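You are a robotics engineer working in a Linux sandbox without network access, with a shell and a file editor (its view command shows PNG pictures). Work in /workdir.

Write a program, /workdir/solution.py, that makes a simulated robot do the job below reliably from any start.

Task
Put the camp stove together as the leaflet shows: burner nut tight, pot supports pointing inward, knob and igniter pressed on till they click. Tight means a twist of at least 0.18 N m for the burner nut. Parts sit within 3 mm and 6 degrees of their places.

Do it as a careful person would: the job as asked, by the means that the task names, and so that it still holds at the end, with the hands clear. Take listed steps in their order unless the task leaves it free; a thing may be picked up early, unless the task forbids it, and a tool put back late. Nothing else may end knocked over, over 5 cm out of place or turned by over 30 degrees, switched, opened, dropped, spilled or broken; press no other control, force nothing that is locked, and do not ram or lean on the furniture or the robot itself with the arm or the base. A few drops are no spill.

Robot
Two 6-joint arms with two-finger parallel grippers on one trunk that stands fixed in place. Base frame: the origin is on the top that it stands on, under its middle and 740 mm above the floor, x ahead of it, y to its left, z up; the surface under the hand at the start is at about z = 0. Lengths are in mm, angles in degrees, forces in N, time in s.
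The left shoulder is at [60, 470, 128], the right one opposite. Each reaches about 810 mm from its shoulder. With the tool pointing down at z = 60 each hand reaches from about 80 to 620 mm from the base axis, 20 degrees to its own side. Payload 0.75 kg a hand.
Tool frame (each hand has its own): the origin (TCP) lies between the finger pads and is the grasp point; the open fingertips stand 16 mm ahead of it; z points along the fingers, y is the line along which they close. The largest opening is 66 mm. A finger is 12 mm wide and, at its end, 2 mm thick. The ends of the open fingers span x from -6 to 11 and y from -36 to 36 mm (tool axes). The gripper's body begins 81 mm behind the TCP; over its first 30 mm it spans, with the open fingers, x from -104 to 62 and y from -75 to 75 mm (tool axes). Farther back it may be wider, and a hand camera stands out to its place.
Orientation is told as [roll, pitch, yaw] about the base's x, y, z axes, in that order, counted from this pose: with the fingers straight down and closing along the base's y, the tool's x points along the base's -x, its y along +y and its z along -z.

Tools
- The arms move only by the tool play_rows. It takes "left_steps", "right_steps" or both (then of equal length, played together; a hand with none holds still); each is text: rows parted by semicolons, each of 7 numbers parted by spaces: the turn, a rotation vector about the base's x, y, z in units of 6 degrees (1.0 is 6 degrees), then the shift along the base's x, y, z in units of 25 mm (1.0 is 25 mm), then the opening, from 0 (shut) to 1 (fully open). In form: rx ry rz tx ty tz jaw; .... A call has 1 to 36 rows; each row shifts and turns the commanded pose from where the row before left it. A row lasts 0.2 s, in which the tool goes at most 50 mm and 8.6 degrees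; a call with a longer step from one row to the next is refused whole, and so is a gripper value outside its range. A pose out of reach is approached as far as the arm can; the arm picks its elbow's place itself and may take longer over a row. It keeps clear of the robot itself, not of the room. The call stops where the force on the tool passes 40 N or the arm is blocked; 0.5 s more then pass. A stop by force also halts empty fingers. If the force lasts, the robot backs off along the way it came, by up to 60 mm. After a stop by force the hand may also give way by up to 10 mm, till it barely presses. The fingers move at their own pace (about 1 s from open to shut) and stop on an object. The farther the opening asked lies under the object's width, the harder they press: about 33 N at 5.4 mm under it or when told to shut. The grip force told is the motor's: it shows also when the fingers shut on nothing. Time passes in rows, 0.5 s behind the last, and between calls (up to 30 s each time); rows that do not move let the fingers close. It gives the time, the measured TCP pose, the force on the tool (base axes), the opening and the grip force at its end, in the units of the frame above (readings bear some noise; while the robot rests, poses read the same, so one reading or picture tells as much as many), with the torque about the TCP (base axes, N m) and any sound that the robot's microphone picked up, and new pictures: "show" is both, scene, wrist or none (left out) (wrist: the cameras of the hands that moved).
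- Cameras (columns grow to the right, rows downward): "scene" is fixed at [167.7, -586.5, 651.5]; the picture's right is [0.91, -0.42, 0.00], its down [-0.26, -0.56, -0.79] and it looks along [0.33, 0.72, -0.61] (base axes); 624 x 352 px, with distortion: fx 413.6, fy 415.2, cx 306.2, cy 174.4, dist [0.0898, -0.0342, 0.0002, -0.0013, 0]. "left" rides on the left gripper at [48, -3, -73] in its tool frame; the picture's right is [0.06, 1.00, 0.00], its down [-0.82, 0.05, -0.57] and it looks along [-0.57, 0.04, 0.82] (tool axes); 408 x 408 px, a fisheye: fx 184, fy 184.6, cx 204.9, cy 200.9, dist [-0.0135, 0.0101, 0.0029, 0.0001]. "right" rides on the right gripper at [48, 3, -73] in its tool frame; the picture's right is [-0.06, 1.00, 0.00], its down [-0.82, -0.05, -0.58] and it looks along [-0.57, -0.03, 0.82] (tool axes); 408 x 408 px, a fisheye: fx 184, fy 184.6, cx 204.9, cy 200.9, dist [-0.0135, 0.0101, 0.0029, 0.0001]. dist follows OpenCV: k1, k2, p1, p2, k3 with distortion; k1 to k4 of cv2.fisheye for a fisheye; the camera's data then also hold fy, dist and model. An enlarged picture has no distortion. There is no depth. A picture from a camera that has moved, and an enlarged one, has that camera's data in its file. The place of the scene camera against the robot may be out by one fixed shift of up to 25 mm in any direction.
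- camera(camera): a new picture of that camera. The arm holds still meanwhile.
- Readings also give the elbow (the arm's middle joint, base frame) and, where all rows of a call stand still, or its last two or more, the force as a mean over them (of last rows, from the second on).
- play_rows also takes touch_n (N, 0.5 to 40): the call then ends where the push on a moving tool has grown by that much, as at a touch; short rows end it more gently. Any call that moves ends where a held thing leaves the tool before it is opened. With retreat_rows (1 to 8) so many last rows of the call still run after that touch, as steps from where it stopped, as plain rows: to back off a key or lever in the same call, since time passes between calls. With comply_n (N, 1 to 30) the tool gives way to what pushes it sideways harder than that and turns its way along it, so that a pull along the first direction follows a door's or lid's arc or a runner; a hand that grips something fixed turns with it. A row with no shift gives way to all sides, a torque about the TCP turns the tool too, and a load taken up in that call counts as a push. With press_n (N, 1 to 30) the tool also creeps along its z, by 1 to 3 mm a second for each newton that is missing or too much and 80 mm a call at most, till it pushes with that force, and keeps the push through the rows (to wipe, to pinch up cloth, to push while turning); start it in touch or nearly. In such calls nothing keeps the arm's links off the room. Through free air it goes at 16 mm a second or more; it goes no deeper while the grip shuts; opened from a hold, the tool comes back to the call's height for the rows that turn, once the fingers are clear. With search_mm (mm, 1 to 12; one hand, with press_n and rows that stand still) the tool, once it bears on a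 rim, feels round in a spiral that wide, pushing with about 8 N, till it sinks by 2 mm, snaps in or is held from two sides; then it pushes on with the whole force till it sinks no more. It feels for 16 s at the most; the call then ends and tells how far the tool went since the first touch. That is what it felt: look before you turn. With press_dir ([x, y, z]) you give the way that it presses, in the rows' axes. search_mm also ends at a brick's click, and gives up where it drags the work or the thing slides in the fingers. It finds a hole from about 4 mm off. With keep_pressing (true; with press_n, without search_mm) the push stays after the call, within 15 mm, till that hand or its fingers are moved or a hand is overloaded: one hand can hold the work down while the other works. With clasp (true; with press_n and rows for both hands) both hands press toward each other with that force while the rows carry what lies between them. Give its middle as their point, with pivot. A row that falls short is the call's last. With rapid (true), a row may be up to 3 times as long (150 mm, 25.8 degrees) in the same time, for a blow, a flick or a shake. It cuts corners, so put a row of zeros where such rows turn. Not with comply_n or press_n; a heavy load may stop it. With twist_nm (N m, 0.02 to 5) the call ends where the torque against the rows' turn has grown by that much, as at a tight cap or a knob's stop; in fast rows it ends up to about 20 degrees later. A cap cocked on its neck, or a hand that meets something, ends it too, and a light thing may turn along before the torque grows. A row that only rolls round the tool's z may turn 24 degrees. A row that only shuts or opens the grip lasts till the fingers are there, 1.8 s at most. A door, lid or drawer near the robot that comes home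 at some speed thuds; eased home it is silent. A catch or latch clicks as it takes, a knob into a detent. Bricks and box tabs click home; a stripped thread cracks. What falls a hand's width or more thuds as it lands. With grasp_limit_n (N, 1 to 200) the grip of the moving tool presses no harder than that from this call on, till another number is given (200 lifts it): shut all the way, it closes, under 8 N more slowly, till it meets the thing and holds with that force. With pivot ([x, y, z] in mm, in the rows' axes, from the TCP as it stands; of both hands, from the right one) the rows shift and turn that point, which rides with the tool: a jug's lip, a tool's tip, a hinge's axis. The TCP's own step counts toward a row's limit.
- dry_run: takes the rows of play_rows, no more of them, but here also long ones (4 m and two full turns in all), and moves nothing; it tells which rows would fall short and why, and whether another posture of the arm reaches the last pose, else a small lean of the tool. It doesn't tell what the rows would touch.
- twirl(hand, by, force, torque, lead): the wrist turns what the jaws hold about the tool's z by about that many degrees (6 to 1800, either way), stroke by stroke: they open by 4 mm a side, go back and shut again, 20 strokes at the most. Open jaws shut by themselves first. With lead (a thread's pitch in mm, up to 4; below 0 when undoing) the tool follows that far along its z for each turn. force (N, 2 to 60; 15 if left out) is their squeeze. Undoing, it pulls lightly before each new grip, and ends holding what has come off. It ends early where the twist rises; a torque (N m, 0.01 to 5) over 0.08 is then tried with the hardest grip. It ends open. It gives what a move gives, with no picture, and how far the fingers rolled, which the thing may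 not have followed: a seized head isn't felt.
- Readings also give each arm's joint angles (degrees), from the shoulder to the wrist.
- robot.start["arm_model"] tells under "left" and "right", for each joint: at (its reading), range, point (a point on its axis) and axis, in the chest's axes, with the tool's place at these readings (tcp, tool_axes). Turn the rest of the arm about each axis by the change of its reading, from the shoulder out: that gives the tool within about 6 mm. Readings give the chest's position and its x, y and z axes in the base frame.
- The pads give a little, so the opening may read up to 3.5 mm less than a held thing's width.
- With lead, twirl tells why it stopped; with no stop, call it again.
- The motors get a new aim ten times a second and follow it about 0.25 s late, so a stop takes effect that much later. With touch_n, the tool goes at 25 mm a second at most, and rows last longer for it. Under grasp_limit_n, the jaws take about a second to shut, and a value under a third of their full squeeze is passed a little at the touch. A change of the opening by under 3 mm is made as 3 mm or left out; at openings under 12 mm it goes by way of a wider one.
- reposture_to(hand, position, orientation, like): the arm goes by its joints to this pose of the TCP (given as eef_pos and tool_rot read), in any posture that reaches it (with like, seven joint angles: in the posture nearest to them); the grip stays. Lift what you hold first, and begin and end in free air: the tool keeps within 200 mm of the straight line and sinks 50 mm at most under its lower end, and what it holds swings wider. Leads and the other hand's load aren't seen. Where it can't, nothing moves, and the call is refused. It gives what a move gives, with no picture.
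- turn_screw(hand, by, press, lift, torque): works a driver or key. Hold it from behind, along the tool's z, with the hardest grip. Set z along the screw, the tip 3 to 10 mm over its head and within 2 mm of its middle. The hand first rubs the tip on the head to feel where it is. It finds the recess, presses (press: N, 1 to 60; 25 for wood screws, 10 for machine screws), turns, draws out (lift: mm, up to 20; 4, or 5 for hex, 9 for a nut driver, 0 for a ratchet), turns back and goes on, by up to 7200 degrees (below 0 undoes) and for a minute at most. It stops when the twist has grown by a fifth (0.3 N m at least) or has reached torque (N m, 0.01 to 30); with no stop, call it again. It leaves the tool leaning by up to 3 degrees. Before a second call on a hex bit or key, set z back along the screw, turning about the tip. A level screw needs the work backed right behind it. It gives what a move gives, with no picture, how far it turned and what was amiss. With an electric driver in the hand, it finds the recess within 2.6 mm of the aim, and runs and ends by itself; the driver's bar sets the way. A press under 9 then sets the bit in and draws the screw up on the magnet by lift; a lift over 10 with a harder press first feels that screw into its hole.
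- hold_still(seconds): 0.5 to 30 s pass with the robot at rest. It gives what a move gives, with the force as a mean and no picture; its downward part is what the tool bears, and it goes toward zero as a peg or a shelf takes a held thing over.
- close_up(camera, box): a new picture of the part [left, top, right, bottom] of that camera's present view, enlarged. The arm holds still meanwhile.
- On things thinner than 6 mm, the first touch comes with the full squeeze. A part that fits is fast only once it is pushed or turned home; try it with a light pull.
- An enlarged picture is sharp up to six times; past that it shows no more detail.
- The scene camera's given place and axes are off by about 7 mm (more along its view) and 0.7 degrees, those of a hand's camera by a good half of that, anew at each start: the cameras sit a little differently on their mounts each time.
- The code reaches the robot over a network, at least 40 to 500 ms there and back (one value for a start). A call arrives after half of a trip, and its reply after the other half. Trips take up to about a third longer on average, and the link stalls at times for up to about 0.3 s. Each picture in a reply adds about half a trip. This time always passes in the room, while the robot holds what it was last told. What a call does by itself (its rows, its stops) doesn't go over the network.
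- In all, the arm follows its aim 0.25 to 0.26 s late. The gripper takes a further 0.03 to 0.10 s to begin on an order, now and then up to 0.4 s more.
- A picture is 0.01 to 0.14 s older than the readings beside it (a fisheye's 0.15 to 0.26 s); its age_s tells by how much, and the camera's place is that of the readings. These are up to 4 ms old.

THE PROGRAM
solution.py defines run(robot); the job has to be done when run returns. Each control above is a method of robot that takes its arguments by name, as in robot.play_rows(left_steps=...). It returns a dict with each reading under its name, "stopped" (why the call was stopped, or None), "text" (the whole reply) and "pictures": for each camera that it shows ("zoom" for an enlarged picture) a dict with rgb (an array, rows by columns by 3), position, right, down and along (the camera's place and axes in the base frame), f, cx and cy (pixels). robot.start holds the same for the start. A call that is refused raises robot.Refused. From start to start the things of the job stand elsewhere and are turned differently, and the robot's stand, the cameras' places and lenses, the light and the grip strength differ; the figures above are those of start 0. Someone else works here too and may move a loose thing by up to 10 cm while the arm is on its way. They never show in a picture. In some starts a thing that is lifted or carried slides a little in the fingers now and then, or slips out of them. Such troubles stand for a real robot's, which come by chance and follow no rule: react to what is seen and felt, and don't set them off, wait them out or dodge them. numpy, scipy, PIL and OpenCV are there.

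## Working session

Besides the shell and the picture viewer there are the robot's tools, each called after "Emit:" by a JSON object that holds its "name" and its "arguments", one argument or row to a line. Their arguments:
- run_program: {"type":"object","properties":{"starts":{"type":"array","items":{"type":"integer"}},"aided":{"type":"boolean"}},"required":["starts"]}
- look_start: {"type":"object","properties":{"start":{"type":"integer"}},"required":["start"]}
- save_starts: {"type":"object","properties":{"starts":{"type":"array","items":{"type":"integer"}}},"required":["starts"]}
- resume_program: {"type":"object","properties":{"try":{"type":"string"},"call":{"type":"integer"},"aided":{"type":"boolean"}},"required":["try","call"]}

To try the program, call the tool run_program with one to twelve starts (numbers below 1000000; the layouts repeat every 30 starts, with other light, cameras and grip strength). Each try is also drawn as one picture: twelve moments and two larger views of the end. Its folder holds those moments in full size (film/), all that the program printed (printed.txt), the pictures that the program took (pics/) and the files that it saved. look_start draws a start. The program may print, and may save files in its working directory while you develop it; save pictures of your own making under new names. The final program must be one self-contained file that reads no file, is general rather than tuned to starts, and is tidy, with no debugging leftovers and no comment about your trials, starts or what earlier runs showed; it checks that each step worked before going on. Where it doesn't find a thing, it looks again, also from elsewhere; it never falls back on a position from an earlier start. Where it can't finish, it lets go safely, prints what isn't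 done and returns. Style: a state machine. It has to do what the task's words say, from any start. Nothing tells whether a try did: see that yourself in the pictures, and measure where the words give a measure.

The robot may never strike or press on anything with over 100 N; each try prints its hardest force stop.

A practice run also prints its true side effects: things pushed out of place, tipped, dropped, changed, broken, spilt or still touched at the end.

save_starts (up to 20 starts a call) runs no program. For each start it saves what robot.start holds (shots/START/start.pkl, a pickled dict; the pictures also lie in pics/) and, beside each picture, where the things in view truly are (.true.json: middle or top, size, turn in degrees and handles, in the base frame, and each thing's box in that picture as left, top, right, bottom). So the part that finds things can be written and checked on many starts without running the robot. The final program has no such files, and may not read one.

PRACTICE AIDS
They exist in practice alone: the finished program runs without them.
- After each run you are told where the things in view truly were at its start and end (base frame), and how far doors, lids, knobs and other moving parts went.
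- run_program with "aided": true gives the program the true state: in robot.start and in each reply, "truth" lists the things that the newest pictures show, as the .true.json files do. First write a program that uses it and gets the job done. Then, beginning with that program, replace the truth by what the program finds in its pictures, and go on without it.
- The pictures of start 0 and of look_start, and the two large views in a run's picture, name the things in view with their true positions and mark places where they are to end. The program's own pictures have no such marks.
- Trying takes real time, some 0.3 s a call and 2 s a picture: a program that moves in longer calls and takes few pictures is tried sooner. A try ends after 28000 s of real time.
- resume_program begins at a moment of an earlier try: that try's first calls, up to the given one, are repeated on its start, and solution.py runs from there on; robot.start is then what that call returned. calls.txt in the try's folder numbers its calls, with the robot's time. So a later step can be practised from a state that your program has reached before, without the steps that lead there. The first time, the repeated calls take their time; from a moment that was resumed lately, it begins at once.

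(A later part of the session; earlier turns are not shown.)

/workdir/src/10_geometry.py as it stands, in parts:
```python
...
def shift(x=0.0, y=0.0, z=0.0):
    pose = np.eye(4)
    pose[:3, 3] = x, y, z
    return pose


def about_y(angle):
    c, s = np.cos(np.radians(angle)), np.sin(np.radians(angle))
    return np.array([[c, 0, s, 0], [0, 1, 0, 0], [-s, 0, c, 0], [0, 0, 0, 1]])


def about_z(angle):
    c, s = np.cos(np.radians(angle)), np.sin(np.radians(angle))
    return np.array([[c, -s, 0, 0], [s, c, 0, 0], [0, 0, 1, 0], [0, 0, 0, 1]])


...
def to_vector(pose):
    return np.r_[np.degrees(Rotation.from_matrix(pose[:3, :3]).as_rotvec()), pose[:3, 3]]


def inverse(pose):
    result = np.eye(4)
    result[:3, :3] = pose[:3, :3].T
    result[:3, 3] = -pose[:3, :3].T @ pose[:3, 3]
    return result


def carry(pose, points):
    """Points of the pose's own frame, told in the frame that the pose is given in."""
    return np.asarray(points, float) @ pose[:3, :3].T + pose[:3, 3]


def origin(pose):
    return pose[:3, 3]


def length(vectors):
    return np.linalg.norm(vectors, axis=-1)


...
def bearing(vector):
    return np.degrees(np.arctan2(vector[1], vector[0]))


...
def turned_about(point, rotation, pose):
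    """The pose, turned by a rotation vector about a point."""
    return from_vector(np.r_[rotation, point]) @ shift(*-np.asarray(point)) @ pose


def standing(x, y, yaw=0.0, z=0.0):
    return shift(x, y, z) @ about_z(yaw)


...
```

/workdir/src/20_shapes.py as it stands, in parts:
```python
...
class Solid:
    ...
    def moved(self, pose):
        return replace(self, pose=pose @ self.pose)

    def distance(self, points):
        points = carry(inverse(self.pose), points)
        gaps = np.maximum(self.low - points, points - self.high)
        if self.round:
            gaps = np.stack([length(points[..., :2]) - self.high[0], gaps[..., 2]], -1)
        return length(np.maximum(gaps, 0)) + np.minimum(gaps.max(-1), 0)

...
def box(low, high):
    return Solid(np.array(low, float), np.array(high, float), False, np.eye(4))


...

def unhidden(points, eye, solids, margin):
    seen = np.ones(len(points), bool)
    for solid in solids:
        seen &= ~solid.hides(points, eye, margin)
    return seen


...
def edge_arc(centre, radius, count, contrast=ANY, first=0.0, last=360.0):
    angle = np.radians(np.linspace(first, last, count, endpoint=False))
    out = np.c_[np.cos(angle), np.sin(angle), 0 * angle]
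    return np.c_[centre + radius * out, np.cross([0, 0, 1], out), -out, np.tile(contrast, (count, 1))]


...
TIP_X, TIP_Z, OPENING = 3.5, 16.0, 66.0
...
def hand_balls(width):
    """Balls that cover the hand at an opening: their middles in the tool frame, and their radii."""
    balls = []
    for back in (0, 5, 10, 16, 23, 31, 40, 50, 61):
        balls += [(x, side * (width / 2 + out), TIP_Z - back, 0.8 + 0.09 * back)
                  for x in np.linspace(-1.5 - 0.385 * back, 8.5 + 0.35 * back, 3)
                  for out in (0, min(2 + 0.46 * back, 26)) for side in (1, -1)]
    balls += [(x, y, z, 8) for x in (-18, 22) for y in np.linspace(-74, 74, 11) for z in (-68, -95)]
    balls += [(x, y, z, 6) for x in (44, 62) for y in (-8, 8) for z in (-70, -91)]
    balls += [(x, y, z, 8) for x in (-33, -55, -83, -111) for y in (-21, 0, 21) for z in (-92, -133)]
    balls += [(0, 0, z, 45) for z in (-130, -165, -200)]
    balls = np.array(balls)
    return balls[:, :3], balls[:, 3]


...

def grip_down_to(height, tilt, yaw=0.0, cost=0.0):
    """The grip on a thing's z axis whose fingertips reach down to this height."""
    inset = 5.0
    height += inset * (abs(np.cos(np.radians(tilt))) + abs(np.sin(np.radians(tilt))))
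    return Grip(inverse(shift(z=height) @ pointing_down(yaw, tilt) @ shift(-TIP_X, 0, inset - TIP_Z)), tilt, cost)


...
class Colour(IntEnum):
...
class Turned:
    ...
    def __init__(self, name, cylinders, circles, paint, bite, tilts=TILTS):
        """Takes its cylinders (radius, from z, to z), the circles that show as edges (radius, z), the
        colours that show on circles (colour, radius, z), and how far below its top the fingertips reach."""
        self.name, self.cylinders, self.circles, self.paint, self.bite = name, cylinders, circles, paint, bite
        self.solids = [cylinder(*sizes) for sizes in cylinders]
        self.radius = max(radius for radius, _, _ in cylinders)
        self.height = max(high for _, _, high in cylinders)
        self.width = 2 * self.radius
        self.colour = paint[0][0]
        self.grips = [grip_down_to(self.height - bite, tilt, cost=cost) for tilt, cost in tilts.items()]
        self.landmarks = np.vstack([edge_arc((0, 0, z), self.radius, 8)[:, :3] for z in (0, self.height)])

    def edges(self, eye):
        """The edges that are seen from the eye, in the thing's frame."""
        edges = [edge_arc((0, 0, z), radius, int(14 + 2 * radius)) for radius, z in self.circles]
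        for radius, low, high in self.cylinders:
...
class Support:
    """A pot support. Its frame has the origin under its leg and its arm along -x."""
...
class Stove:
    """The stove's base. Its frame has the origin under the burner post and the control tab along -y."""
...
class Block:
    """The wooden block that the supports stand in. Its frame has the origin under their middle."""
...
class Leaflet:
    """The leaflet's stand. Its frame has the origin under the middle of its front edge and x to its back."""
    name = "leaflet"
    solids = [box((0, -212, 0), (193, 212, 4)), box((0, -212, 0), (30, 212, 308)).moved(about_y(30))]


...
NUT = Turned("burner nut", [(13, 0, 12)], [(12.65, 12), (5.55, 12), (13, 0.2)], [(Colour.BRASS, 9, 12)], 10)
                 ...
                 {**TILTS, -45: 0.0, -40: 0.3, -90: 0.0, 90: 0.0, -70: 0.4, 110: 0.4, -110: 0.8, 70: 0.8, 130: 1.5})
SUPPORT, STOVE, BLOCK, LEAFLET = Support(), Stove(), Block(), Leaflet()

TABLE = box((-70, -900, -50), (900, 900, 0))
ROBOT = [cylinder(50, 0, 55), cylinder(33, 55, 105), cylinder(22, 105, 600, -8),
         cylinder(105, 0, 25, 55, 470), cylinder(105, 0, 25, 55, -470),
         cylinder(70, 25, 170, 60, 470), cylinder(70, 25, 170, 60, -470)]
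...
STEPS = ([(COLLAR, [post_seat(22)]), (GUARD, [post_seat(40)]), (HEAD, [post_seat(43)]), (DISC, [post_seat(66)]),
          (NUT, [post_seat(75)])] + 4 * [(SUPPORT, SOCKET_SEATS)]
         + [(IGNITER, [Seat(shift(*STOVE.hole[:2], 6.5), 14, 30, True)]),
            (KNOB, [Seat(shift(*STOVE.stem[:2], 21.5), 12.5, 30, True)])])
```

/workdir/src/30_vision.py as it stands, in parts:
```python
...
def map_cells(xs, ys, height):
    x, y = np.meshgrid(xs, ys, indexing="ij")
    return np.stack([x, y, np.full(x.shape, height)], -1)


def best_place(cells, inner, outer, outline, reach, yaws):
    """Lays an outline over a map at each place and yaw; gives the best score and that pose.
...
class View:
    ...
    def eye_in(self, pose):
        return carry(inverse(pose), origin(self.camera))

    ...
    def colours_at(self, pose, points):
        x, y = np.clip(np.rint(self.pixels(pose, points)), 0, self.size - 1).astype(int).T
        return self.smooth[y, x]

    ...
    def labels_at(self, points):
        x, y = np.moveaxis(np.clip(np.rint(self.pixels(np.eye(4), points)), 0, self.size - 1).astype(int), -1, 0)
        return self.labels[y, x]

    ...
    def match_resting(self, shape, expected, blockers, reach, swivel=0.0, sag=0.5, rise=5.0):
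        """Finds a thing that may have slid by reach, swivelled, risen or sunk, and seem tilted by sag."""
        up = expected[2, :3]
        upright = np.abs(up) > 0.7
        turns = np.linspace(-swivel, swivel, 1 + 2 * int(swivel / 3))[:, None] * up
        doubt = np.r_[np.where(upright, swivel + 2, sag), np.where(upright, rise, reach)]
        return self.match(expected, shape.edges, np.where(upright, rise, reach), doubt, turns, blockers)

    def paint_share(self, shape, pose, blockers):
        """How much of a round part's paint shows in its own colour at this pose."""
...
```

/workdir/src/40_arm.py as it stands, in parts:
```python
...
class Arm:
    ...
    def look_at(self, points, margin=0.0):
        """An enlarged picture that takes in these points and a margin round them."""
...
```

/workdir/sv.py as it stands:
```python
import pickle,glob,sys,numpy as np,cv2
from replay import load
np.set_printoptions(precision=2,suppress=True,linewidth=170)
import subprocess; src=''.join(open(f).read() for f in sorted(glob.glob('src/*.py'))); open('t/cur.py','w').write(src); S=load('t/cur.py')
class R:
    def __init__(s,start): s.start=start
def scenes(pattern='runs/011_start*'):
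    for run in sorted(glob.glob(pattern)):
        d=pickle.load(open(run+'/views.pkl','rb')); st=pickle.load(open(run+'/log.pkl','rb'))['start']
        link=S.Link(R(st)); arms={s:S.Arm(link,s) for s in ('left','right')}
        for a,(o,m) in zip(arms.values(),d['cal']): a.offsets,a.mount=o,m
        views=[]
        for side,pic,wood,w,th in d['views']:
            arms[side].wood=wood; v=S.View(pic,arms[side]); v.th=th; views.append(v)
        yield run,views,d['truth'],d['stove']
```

```bash
cd /workdir && python3 - <<'E'
p='src/20_shapes.py'; s=open(p).read()
s=s.replace('''def unhidden(points''','''def footprint(solids, height):
    """Gives a function that tells how far points of the table lie outside the solids' cut at this height."""
    return lambda points: np.min([solid.distance(points + (0, 0, height)) for solid in solids], axis=0)


def unhidden(points''')
s=s.replace('''    """Balls that cover the hand at an opening: their middles in the tool frame, and their radii."""
    balls = []
    for back in (0, 5, 10, 16, 23, 31, 40, 50, 61):
        balls += [(x, side * (width / 2 + out), TIP_Z - back, 0.8 + 0.09 * back)
''','''    """Balls that cover the hand at an opening: their middles in the tool frame, and their radii."""
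    balls = []
    for back in (0, 5, 10, 16, 23, 31, 40, 50, 61):
        balls += [(x, side * (width / 2 + out), TIP_Z - back, 0.6 + 0.09 * back)
''')
s=s.replace('''def grip_down_to(height, tilt, yaw=0.0, cost=0.0):
    """The grip on a thing's z axis whose fingertips reach down to this height."""''','''def grip_down_to(height, tilt, yaw=0.0, cost=0.0, x=TIP_X):
    """The grip whose fingertips reach down to this height, with the thing's z axis at the tool's x."""''').replace("shift(-TIP_X, 0, inset - TIP_Z)), tilt, cost)","shift(-x, 0, inset - TIP_Z)), tilt, cost)")
s=s.replace('''        self.landmarks = np.vstack([edge_arc((0, 0, z), self.radius, 8)[:, :3] for z in (0, self.height)])
''','''        self.landmarks = np.vstack([edge_arc((0, 0, z), self.radius, 8)[:, :3] for z in (0, self.height)])
        # How it rests on the table: a slim part on its side, another on its foot.
        self.lying = self.height > self.width
        self.rest = shift(z=self.radius) @ about_y(90) @ shift(z=-self.height / 2) if self.lying else np.eye(4)
''')
s=s.replace('''SUPPORT, STOVE, BLOCK, LEAFLET = Support(), Stove(), Block(), Leaflet()
''','''SUPPORT, STOVE, BLOCK, LEAFLET = Support(), Stove(), Block(), Leaflet()
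TWIST_GRIP = grip_down_to(3.0, 0, x=0.0)    # holds the nut on the wrist's axis
''')
s=s.replace("solids = [box((0, -212, 0), (193, 212, 4)), box((0, -212, 0), (30, 212, 308)).moved(about_y(30))]","solids = [box((0, -210, -9), (193, 210, 4)), box((-4, -215, 0), (30, 215, 310)).moved(about_y(30))]")
open(p,'w').write(s)
E
cat > src/50_scene.py <<'E'
# ------------------------------------------------------- what stands where

GOOD_SHARE = 0.5    # of a thing's edges must be found for it to count as seen


@dataclass(eq=False)
class Piece:
    """A thing of the job, and what is known about it."""
    shape: object
    seats: list = ()
    carrier: object = None      # the arm or piece that it rides on; None on the table
    place: np.ndarray = None    # its pose on the carrier
    lost: bool = True
    seat: Seat = None           # the seat that it has been put on
    firm: bool = False          # it has been screwed tight or has clicked
    home: bool = False

    @property
    def pose(self):
        return self.place if self.carrier is None else self.carrier.pose @ self.place

    @property
    def solids(self):
        return [solid.moved(self.pose) for solid in self.shape.solids]

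    @property
    def loose(self):
        return self.carrier is None and isinstance(self.shape, Turned)

    def ride(self, carrier, pose):
        self.carrier, self.place = carrier, pose if carrier is None else inverse(carrier.pose) @ pose
        self.lost = False

    def slide_to(self, seen):
        """Takes over the place and yaw at which it was seen; it stays level and at its height."""
        pose = self.pose
        turn = to_vector(seen @ inverse(pose))[2]
        self.ride(self.carrier, shift(*(origin(seen) - origin(pose))[:2]) @ turned_about(origin(pose), (0, 0, turn), pose))

    def lose(self):
        """It is not where it was thought to be."""
        self.carrier, self.place = None, self.pose
        self.lost, self.seat, self.firm, self.home = True, None, False, False


class Scene:
    """The things on the table, and the ways to find them in pictures."""

    def __init__(self):
        self.stove, self.block, self.leaflet = Piece(STOVE), Piece(BLOCK), Piece(LEAFLET)
        self.parts = [Piece(shape, seats) for shape, seats in STEPS]
        self.nut = next(part for part in self.parts if part.shape is NUT)
        for support, slot in zip((part for part in self.parts if part.shape is SUPPORT), BLOCK.slots):
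            support.carrier, support.place, support.lost = self.block, slot, False

    def riders(self, carrier):
        return [part for part in self.parts if part.carrier is carrier]

    def known(self, but=()):
        return [piece for piece in [self.stove, self.block, self.leaflet] + self.parts
                if not piece.lost and piece not in but and not (piece.carrier is self.block and self.block.lost)]

    def solids(self, but=()):
        return ROBOT + [solid for piece in self.known(but) for solid in piece.solids]

    def missing(self):
        return [piece for piece in [self.stove, self.block] + self.parts if piece.lost]

    def blockers(self, piece):
        """What may hide a piece, apart from itself."""
        return [solid for solid in self.solids(but=[piece]) if solid.distance(origin(piece.pose)) < 200]

    # Seeking in a wide picture; each find is confirmed in an enlarged one

    def seek(self, view, piece):
        if piece is self.stove:
            self._seek_stove(view)
        elif piece is self.block:
            self._seek_block(view)
        elif isinstance(piece.shape, Turned):
            self._seek_part(view, piece)

    def _seek_stove(self, view):
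        score, pose = view.seek(Colour.GREEN, STOVE.top, footprint(STOVE.solids[:2], 10), 140, range(0, 360, 10))
        if score > 0.72:
            self.stove.place = pose
            close = view.arm.look_at(carry(pose, STOVE.landmarks), 15)
            match = close.match_resting(STOVE, pose, self.blockers(self.stove), 18, swivel=9, sag=4, rise=18)
            if match.share > GOOD_SHARE:
                self.stove.slide_to(match.pose)

    def _seek_block(self, view):
        supports = self.riders(self.block)
        tops = [box((-31, -3.5, 60), (11, 3.5, 80)).moved(support.place) for support in supports]
        first = self.block.place is None
        yaws = np.arange(0, 180, 5) if first else bearing(self.block.place[:3, 0]) + np.arange(-45, 46, 5)
        score, pose = view.seek(Colour.GREY, 79.5, footprint(tops, 76), 70, yaws, self.solids())
        if score < 0.3:
            return
        if first:
            spots = [edge_arc(BLOCK.hole, radius, 12)[:, :3] for radius in (3, 8)]
            pose = min(pose, pose @ about_z(180), key=lambda side: view.colours_at(side, np.vstack(spots)).sum(1).min())
        slot = min((support.place for support in supports), key=lambda place: view.eye_in(pose @ place)[1] ** 2)
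        close = view.arm.look_at(carry(pose @ slot, SUPPORT.landmarks), 14)
        match = close.match_resting(SUPPORT, pose @ slot, [BLOCK.solids[0].moved(pose)], 8, swivel=6, sag=1.5, rise=8)
        if match.share > GOOD_SHARE:
            self.block.place = pose
            self.block.slide_to(match.pose @ inverse(slot))

    def _seek_part(self, view, part):
        shape = part.shape
        height = shape.radius + 2 if shape.lying else shape.height - 1
        outline = footprint([solid.moved(shape.rest) for solid in shape.solids], height)
        known = self.solids()
        score, place = view.seek(shape.colour, height, outline, 30, range(0, 360, 30) if shape.lying else (0,), known)
        if score < 0.42:
            return
        close = view.arm.look_at(carry(place @ shape.rest, shape.landmarks), 14)
        alike = [other for other in self.parts if other.carrier is None and isinstance(other.shape, Turned)
                 and other.shape.colour == shape.colour and abs(other.shape.radius - shape.radius) < 2]
        guesses = [place @ about_z(yaw) @ shape.rest for yaw in (range(0, 360, 45) if shape.lying else (0,))]
        fits = []
        for other in alike:
            for guess in guesses:
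                match = close.match_resting(other.shape, guess, known, 7, swivel=12 * shape.lying, sag=1.0)
                fits.append((match.share * close.paint_share(other.shape, match.pose, known), match, other, guess))
        worth, match, other, guess = max(fits, key=lambda fit: fit[0])
        if worth > 0.35 and match.share > GOOD_SHARE:
            news = other.lost
            other.place = guess
            other.slide_to(match.pose)
            if part.lost and news:
                self._seek_part(view, part)

    def find_leaflet(self, views):
        """Finds the leaflet's stand by where the table is covered in all of these wide pictures."""
        cells = map_cells(np.arange(380, 750, CELL), np.arange(-560, 560, CELL), 0.0)
        labels = np.array([view.labels_at(cells) for view in views])
        table = (labels == Colour.WOOD).any(0).astype(np.float32)
        covered = (labels != Colour.HIDDEN).any(0) - table
        front = footprint([box((0, -210, -9), (90, 210, 9))], 0)
        score, pose = best_place(cells, covered - table, table, front, 230, range(-20, 21, 2))
        if score > 0.5:
            self.leaflet.ride(None, pose)


E
cat > t/m5.py <<'E'
from sv import *
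import time
N={'brass air collar':S.COLLAR,'wind guard':S.GUARD,'copper burner head':S.HEAD,'flame disc':S.DISC,'burner nut':S.NUT,'red gas knob':S.KNOB,'push igniter':S.IGNITER}
out={}
for run,views,truth,stove in scenes():
    t=[t for t in truth if t['name']=='camp stove base'][0]; W=stove@S.inverse(S.standing(*t['centre'][:2],t['yaw'])@S.shift(0,23,0))
    T={t['name']:W@S.standing(*t['centre'][:2],t['yaw']) for t in truth}
    wide=[v for v in views if v.th is None]; sc=S.Scene(); t0=time.time(); sc.find_leaflet(wide)
    L=T['leaflet']@S.shift(0,-96,0)@S.about_z(90) if 'leaflet' in T else None
    print(run,'leaflet',S.to_vector(S.inverse(L)@sc.leaflet.pose)[2:5] if L is not None else sc.leaflet.pose[:2,3],'%.1fs'%(time.time()-t0))
    sc.stove.ride(None,stove); B=T['slotted wooden block']@S.shift(0,-32.5,0)
    def rec(n,score,pose,true,sym=360):
        e=S.to_vector(S.inverse(true)@pose); ok=S.length(e[3:5])<14 and abs((e[2]+sym/2)%sym-sym/2)<12
        out.setdefault(n,[]).append((run[-2:],ok,score,S.length(e[3:5])))
    for v in wide:
        rec('stove',*v.seek(S.Colour.GREEN,20.5,S.footprint(S.STOVE.solids[:2],10),140,range(0,360,10)),stove)
        tops=[S.box((-31,-3.5,60),(11,3.5,80)).moved(p) for p in S.BLOCK.slots]
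        rec('block',*v.seek(S.Colour.GREY,79.5,S.footprint(tops,76),70,np.arange(0,180,5),sc.solids()),B,180)
        for n,sh in N.items():
            h=sh.radius+2 if sh.lying else sh.height-1
            s,p=v.seek(sh.colour,h,S.footprint([q.moved(sh.rest) for q in sh.solids],h),30,range(0,360,30) if sh.lying else (0,),sc.solids())
            cands=[T[n]]+([T['burner nut'],T['brass air collar']] if sh.colour==3 else [T['flame disc']] if sh.lying else [])
            rec(n,s,p,min(cands,key=lambda c:S.length(c[:2,3]-p[:2,3])),1)
for n,l in out.items():
    best=[max([s for r,ok,s,e in l if r==run and ok],default=-1) for run in sorted({x[0] for x in l})]
    print('%-20s'%n,'best true',np.array(best),'false',np.sort([s for r,ok,s,e in l if not ok])[-4:],'err',np.percentile([e for r,ok,s,e in l if ok and s>.42],(50,95)))
E
time python3 - < t/m5.py
```

```text
runs/011_start30 leaflet [-1.08  7.98 -2.67] 0.9s
runs/011_start31 leaflet [ 0.92  5.56 -3.28] 0.8s
runs/011_start32 leaflet [ 0.16  6.03 -5.17] 0.8s
runs/011_start33 leaflet [ 0.32  6.39 -1.81] 0.9s
runs/011_start34 leaflet [-0.6   1.77  2.21] 0.9s
runs/011_start35 leaflet [ 0.1   4.5  -1.83] 0.9s
runs/011_start36 leaflet [-0.63  6.82  1.51] 0.9s
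runs/011_start37 leaflet [-0.36  4.69 -3.1 ] 0.9s
runs/011_start38 leaflet [ 0.1   3.62 -3.45] 0.9s
runs/011_start42 leaflet [ 0.71  3.76 -1.37] 0.9s
runs/011_start43 leaflet [ 0.24  4.5  -1.44] 0.9s
runs/011_start44 leaflet [-0.36  5.83 -4.25] 0.9s
stove                best true [0.9  0.88 0.89 0.87 0.89 0.91 0.69 0.86 0.91 0.92 0.82 0.86] false [0.65 0.68 0.69 0.71] err [ 4.42 11.37]
block                best true [ 0.71  0.79  0.32  0.47  0.78  0.59 -1.    0.69  0.72  0.81  0.78  0.6 ] false [0.54 0.54 0.56 0.6 ] err [2.49 4.62]
brass air collar     best true [1.   0.99 1.   0.99 1.   1.   1.   1.   1.   0.99 1.   1.  ] false [0.59 0.59 0.94 0.97] err [ 5.99 11.74]
wind guard           best true [0.98 0.99 0.97 0.96 0.99 0.99 0.95 0.98 0.89 0.95 0.99 0.91] false [0.5  0.62 0.62 0.65] err [2.4  4.87]
copper burner head   best true [0.94 0.82 0.99 0.93 0.95 0.96 0.99 0.95 0.93 0.91 0.98 0.97] false [0.77 0.82 0.86 0.91] err [ 6.36 10.52]
flame disc           best true [0.96 0.97 0.95 0.56 0.97 0.98 0.9  0.97 0.98 0.98 0.97 0.98] false [0.42 0.44 0.47 0.57] err [3.57 7.05]
burner nut           best true [1.   0.97 0.99 0.95 0.94 0.99 1.   1.   0.96 0.98 0.98 0.98] false [0.3  0.3  0.3  0.31] err [3.66 8.21]
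red gas knob         best true [1.   1.   1.   1.   1.   0.99 1.   1.   1.   1.   1.   1.  ] false [0.59 0.74 0.95 0.97] err [ 7.03 12.25]
push igniter         best true [0.84 0.93 0.92 0.9  0.95 0.91 0.84 0.85 0.8  0.77 0.74 0.88] false [0.84 0.84 0.85 0.94] err [ 4.26 13.5 ]
real	2m20.565s
user	2m20.057s
sys	0m0.242s
```

```bash
cd /workdir && ls -la . src dev t old && wc -l src/*.py dev/*.py && cat build.py
```

```text
.:
total 168
drwxr-xr-x 10 agent agent  4096 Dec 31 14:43 .
drwxr-xr-x 22 root  root   4096 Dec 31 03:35 ..
-rw-r--r--  1 agent agent  5904 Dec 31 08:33 an0.py
-rw-r--r--  1 agent agent  1866 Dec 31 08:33 an1.py
-rw-r--r--  1 agent agent   675 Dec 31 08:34 an2.py
-rw-r--r--  1 agent agent  1980 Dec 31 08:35 an3.py
-rw-r--r--  1 agent agent  2481 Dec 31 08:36 an4.py
-rw-r--r--  1 agent agent   906 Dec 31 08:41 an5.py
-rw-r--r--  1 agent agent   548 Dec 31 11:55 an6.py
-rw-r--r--  1 agent agent  2058 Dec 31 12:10 an7.py
-rw-r--r--  1 agent agent   592 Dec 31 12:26 an8.py
-rw-r--r--  1 agent agent   340 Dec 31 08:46 build.py
-rw-r--r--  1 agent agent   455 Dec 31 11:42 calls.py
drwxr-xr-x  2 agent agent  4096 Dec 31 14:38 dev
-rw-r--r--  1 agent agent  3613 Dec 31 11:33 dims.py
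-rw-r--r--  1 agent agent   859 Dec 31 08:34 kin0.py
-rw-r--r--  1 agent agent   578 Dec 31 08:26 lay.py
-rw-r--r--  1 agent agent  2659 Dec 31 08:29 lib0.py
-rw-r--r--  1 agent agent  3215 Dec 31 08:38 lib1.py
-rw-r--r--  1 agent agent  2057 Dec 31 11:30 maps.py
-rw-r--r--  1 agent agent   644 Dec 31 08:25 mont.py
drwxr-xr-x  4 agent agent  4096 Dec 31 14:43 old
drwxr-xr-x  2 agent agent  4096 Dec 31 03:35 pics
-rw-r--r--  1 agent agent  1203 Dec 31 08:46 replay.py
drwxr-xr-x 30 agent agent  4096 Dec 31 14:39 runs
drwxr-xr-x 17 agent agent  4096 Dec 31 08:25 shots
-rw-r--r--  1 agent agent 38113 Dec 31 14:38 solution.py
drwxr-xr-x  2 agent agent  4096 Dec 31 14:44 src
drwxr-xr-x  3 agent agent  4096 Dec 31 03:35 start0
-rw-r--r--  1 agent agent   843 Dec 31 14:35 sv.py
drwxr-xr-x  3 agent agent  4096 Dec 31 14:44 t

dev:
total 52
drwxr-xr-x  2 agent agent 4096 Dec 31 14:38 .
drwxr-xr-x 10 agent agent 4096 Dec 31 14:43 ..
-rw-r--r--  1 agent agent 1605 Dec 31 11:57 e1.py
-rw-r--r--  1 agent agent 1516 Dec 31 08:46 e2.py
-rw-r--r--  1 agent agent 4379 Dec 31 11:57 e3.py
-rw-r--r--  1 agent agent 3607 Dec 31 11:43 e4.py
-rw-r--r--  1 agent agent 3656 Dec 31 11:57 e5.py
-rw-r--r--  1 agent agent 4739 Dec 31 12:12 e6.py
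-rw-r--r--  1 agent agent 1700 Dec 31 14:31 e7.py
-rw-r--r--  1 agent agent  633 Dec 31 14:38 e8.py
-rw-r--r--  1 agent agent 3013 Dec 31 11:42 hooks.py

old:
total 16
drwxr-xr-x  4 agent agent 4096 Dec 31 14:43 .
drwxr-xr-x 10 agent agent 4096 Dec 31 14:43 ..
drwxr-xr-x  2 agent agent 4096 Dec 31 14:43 dev
drwxr-xr-x  2 agent agent 4096 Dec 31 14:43 src

src:
total 72
drwxr-xr-x  2 agent agent  4096 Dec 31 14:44 .
drwxr-xr-x 10 agent agent  4096 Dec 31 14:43 ..
-rw-r--r--  1 agent agent  4542 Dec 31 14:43 10_geometry.py
-rw-r--r--  1 agent agent 14907 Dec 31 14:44 20_shapes.py
-rw-r--r--  1 agent agent 13926 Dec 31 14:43 30_vision.py
-rw-r--r--  1 agent agent 12430 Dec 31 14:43 40_arm.py
-rw-r--r--  1 agent agent  6956 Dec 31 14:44 50_scene.py

t:
total 63688
drwxr-xr-x  3 agent agent     4096 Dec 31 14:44 .
drwxr-xr-x 10 agent agent     4096 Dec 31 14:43 ..
-rw-r--r--  1 agent agent   854807 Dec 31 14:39 a.png
-rw-r--r--  1 agent agent  3004419 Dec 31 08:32 b.png
-rw-r--r--  1 agent agent 59014506 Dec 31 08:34 basefit.pkl
-rw-r--r--  1 agent agent    52761 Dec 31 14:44 cur.py
drwxr-xr-x  2 agent agent     4096 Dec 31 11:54 dbg
-rw-r--r--  1 agent agent   123884 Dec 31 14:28 m.png
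-rw-r--r--  1 agent agent      503 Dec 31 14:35 m1.py
-rw-r--r--  1 agent agent  2122915 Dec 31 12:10 m2.png
-rw-r--r--  1 agent agent      926 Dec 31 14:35 m2.py
-rw-r--r--  1 agent agent     1646 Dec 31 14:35 m3.py
-rw-r--r--  1 agent agent      815 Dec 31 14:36 m4.py
-rw-r--r--  1 agent agent     2105 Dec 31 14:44 m5.py
  134 src/10_geometry.py
  305 src/20_shapes.py
  261 src/30_vision.py
  261 src/40_arm.py
  146 src/50_scene.py
   21 dev/e1.py
   25 dev/e2.py
   62 dev/e3.py
   45 dev/e4.py
   48 dev/e5.py
   52 dev/e6.py
   22 dev/e7.py
   11 dev/e8.py
   56 dev/hooks.py
 1449 total
import sys,glob
# build.py final | build.py dev [extra files]
parts=[open(f).read() for f in sorted(glob.glob('src/*.py'))]
if sys.argv[1]=='dev': parts+=[open(f).read() for f in sys.argv[2:]]+[open('dev/hooks.py').read()]
open('solution.py','w').write(''.join(parts).rstrip()+'\n')
compile(open('solution.py').read(),'solution.py','exec')
```

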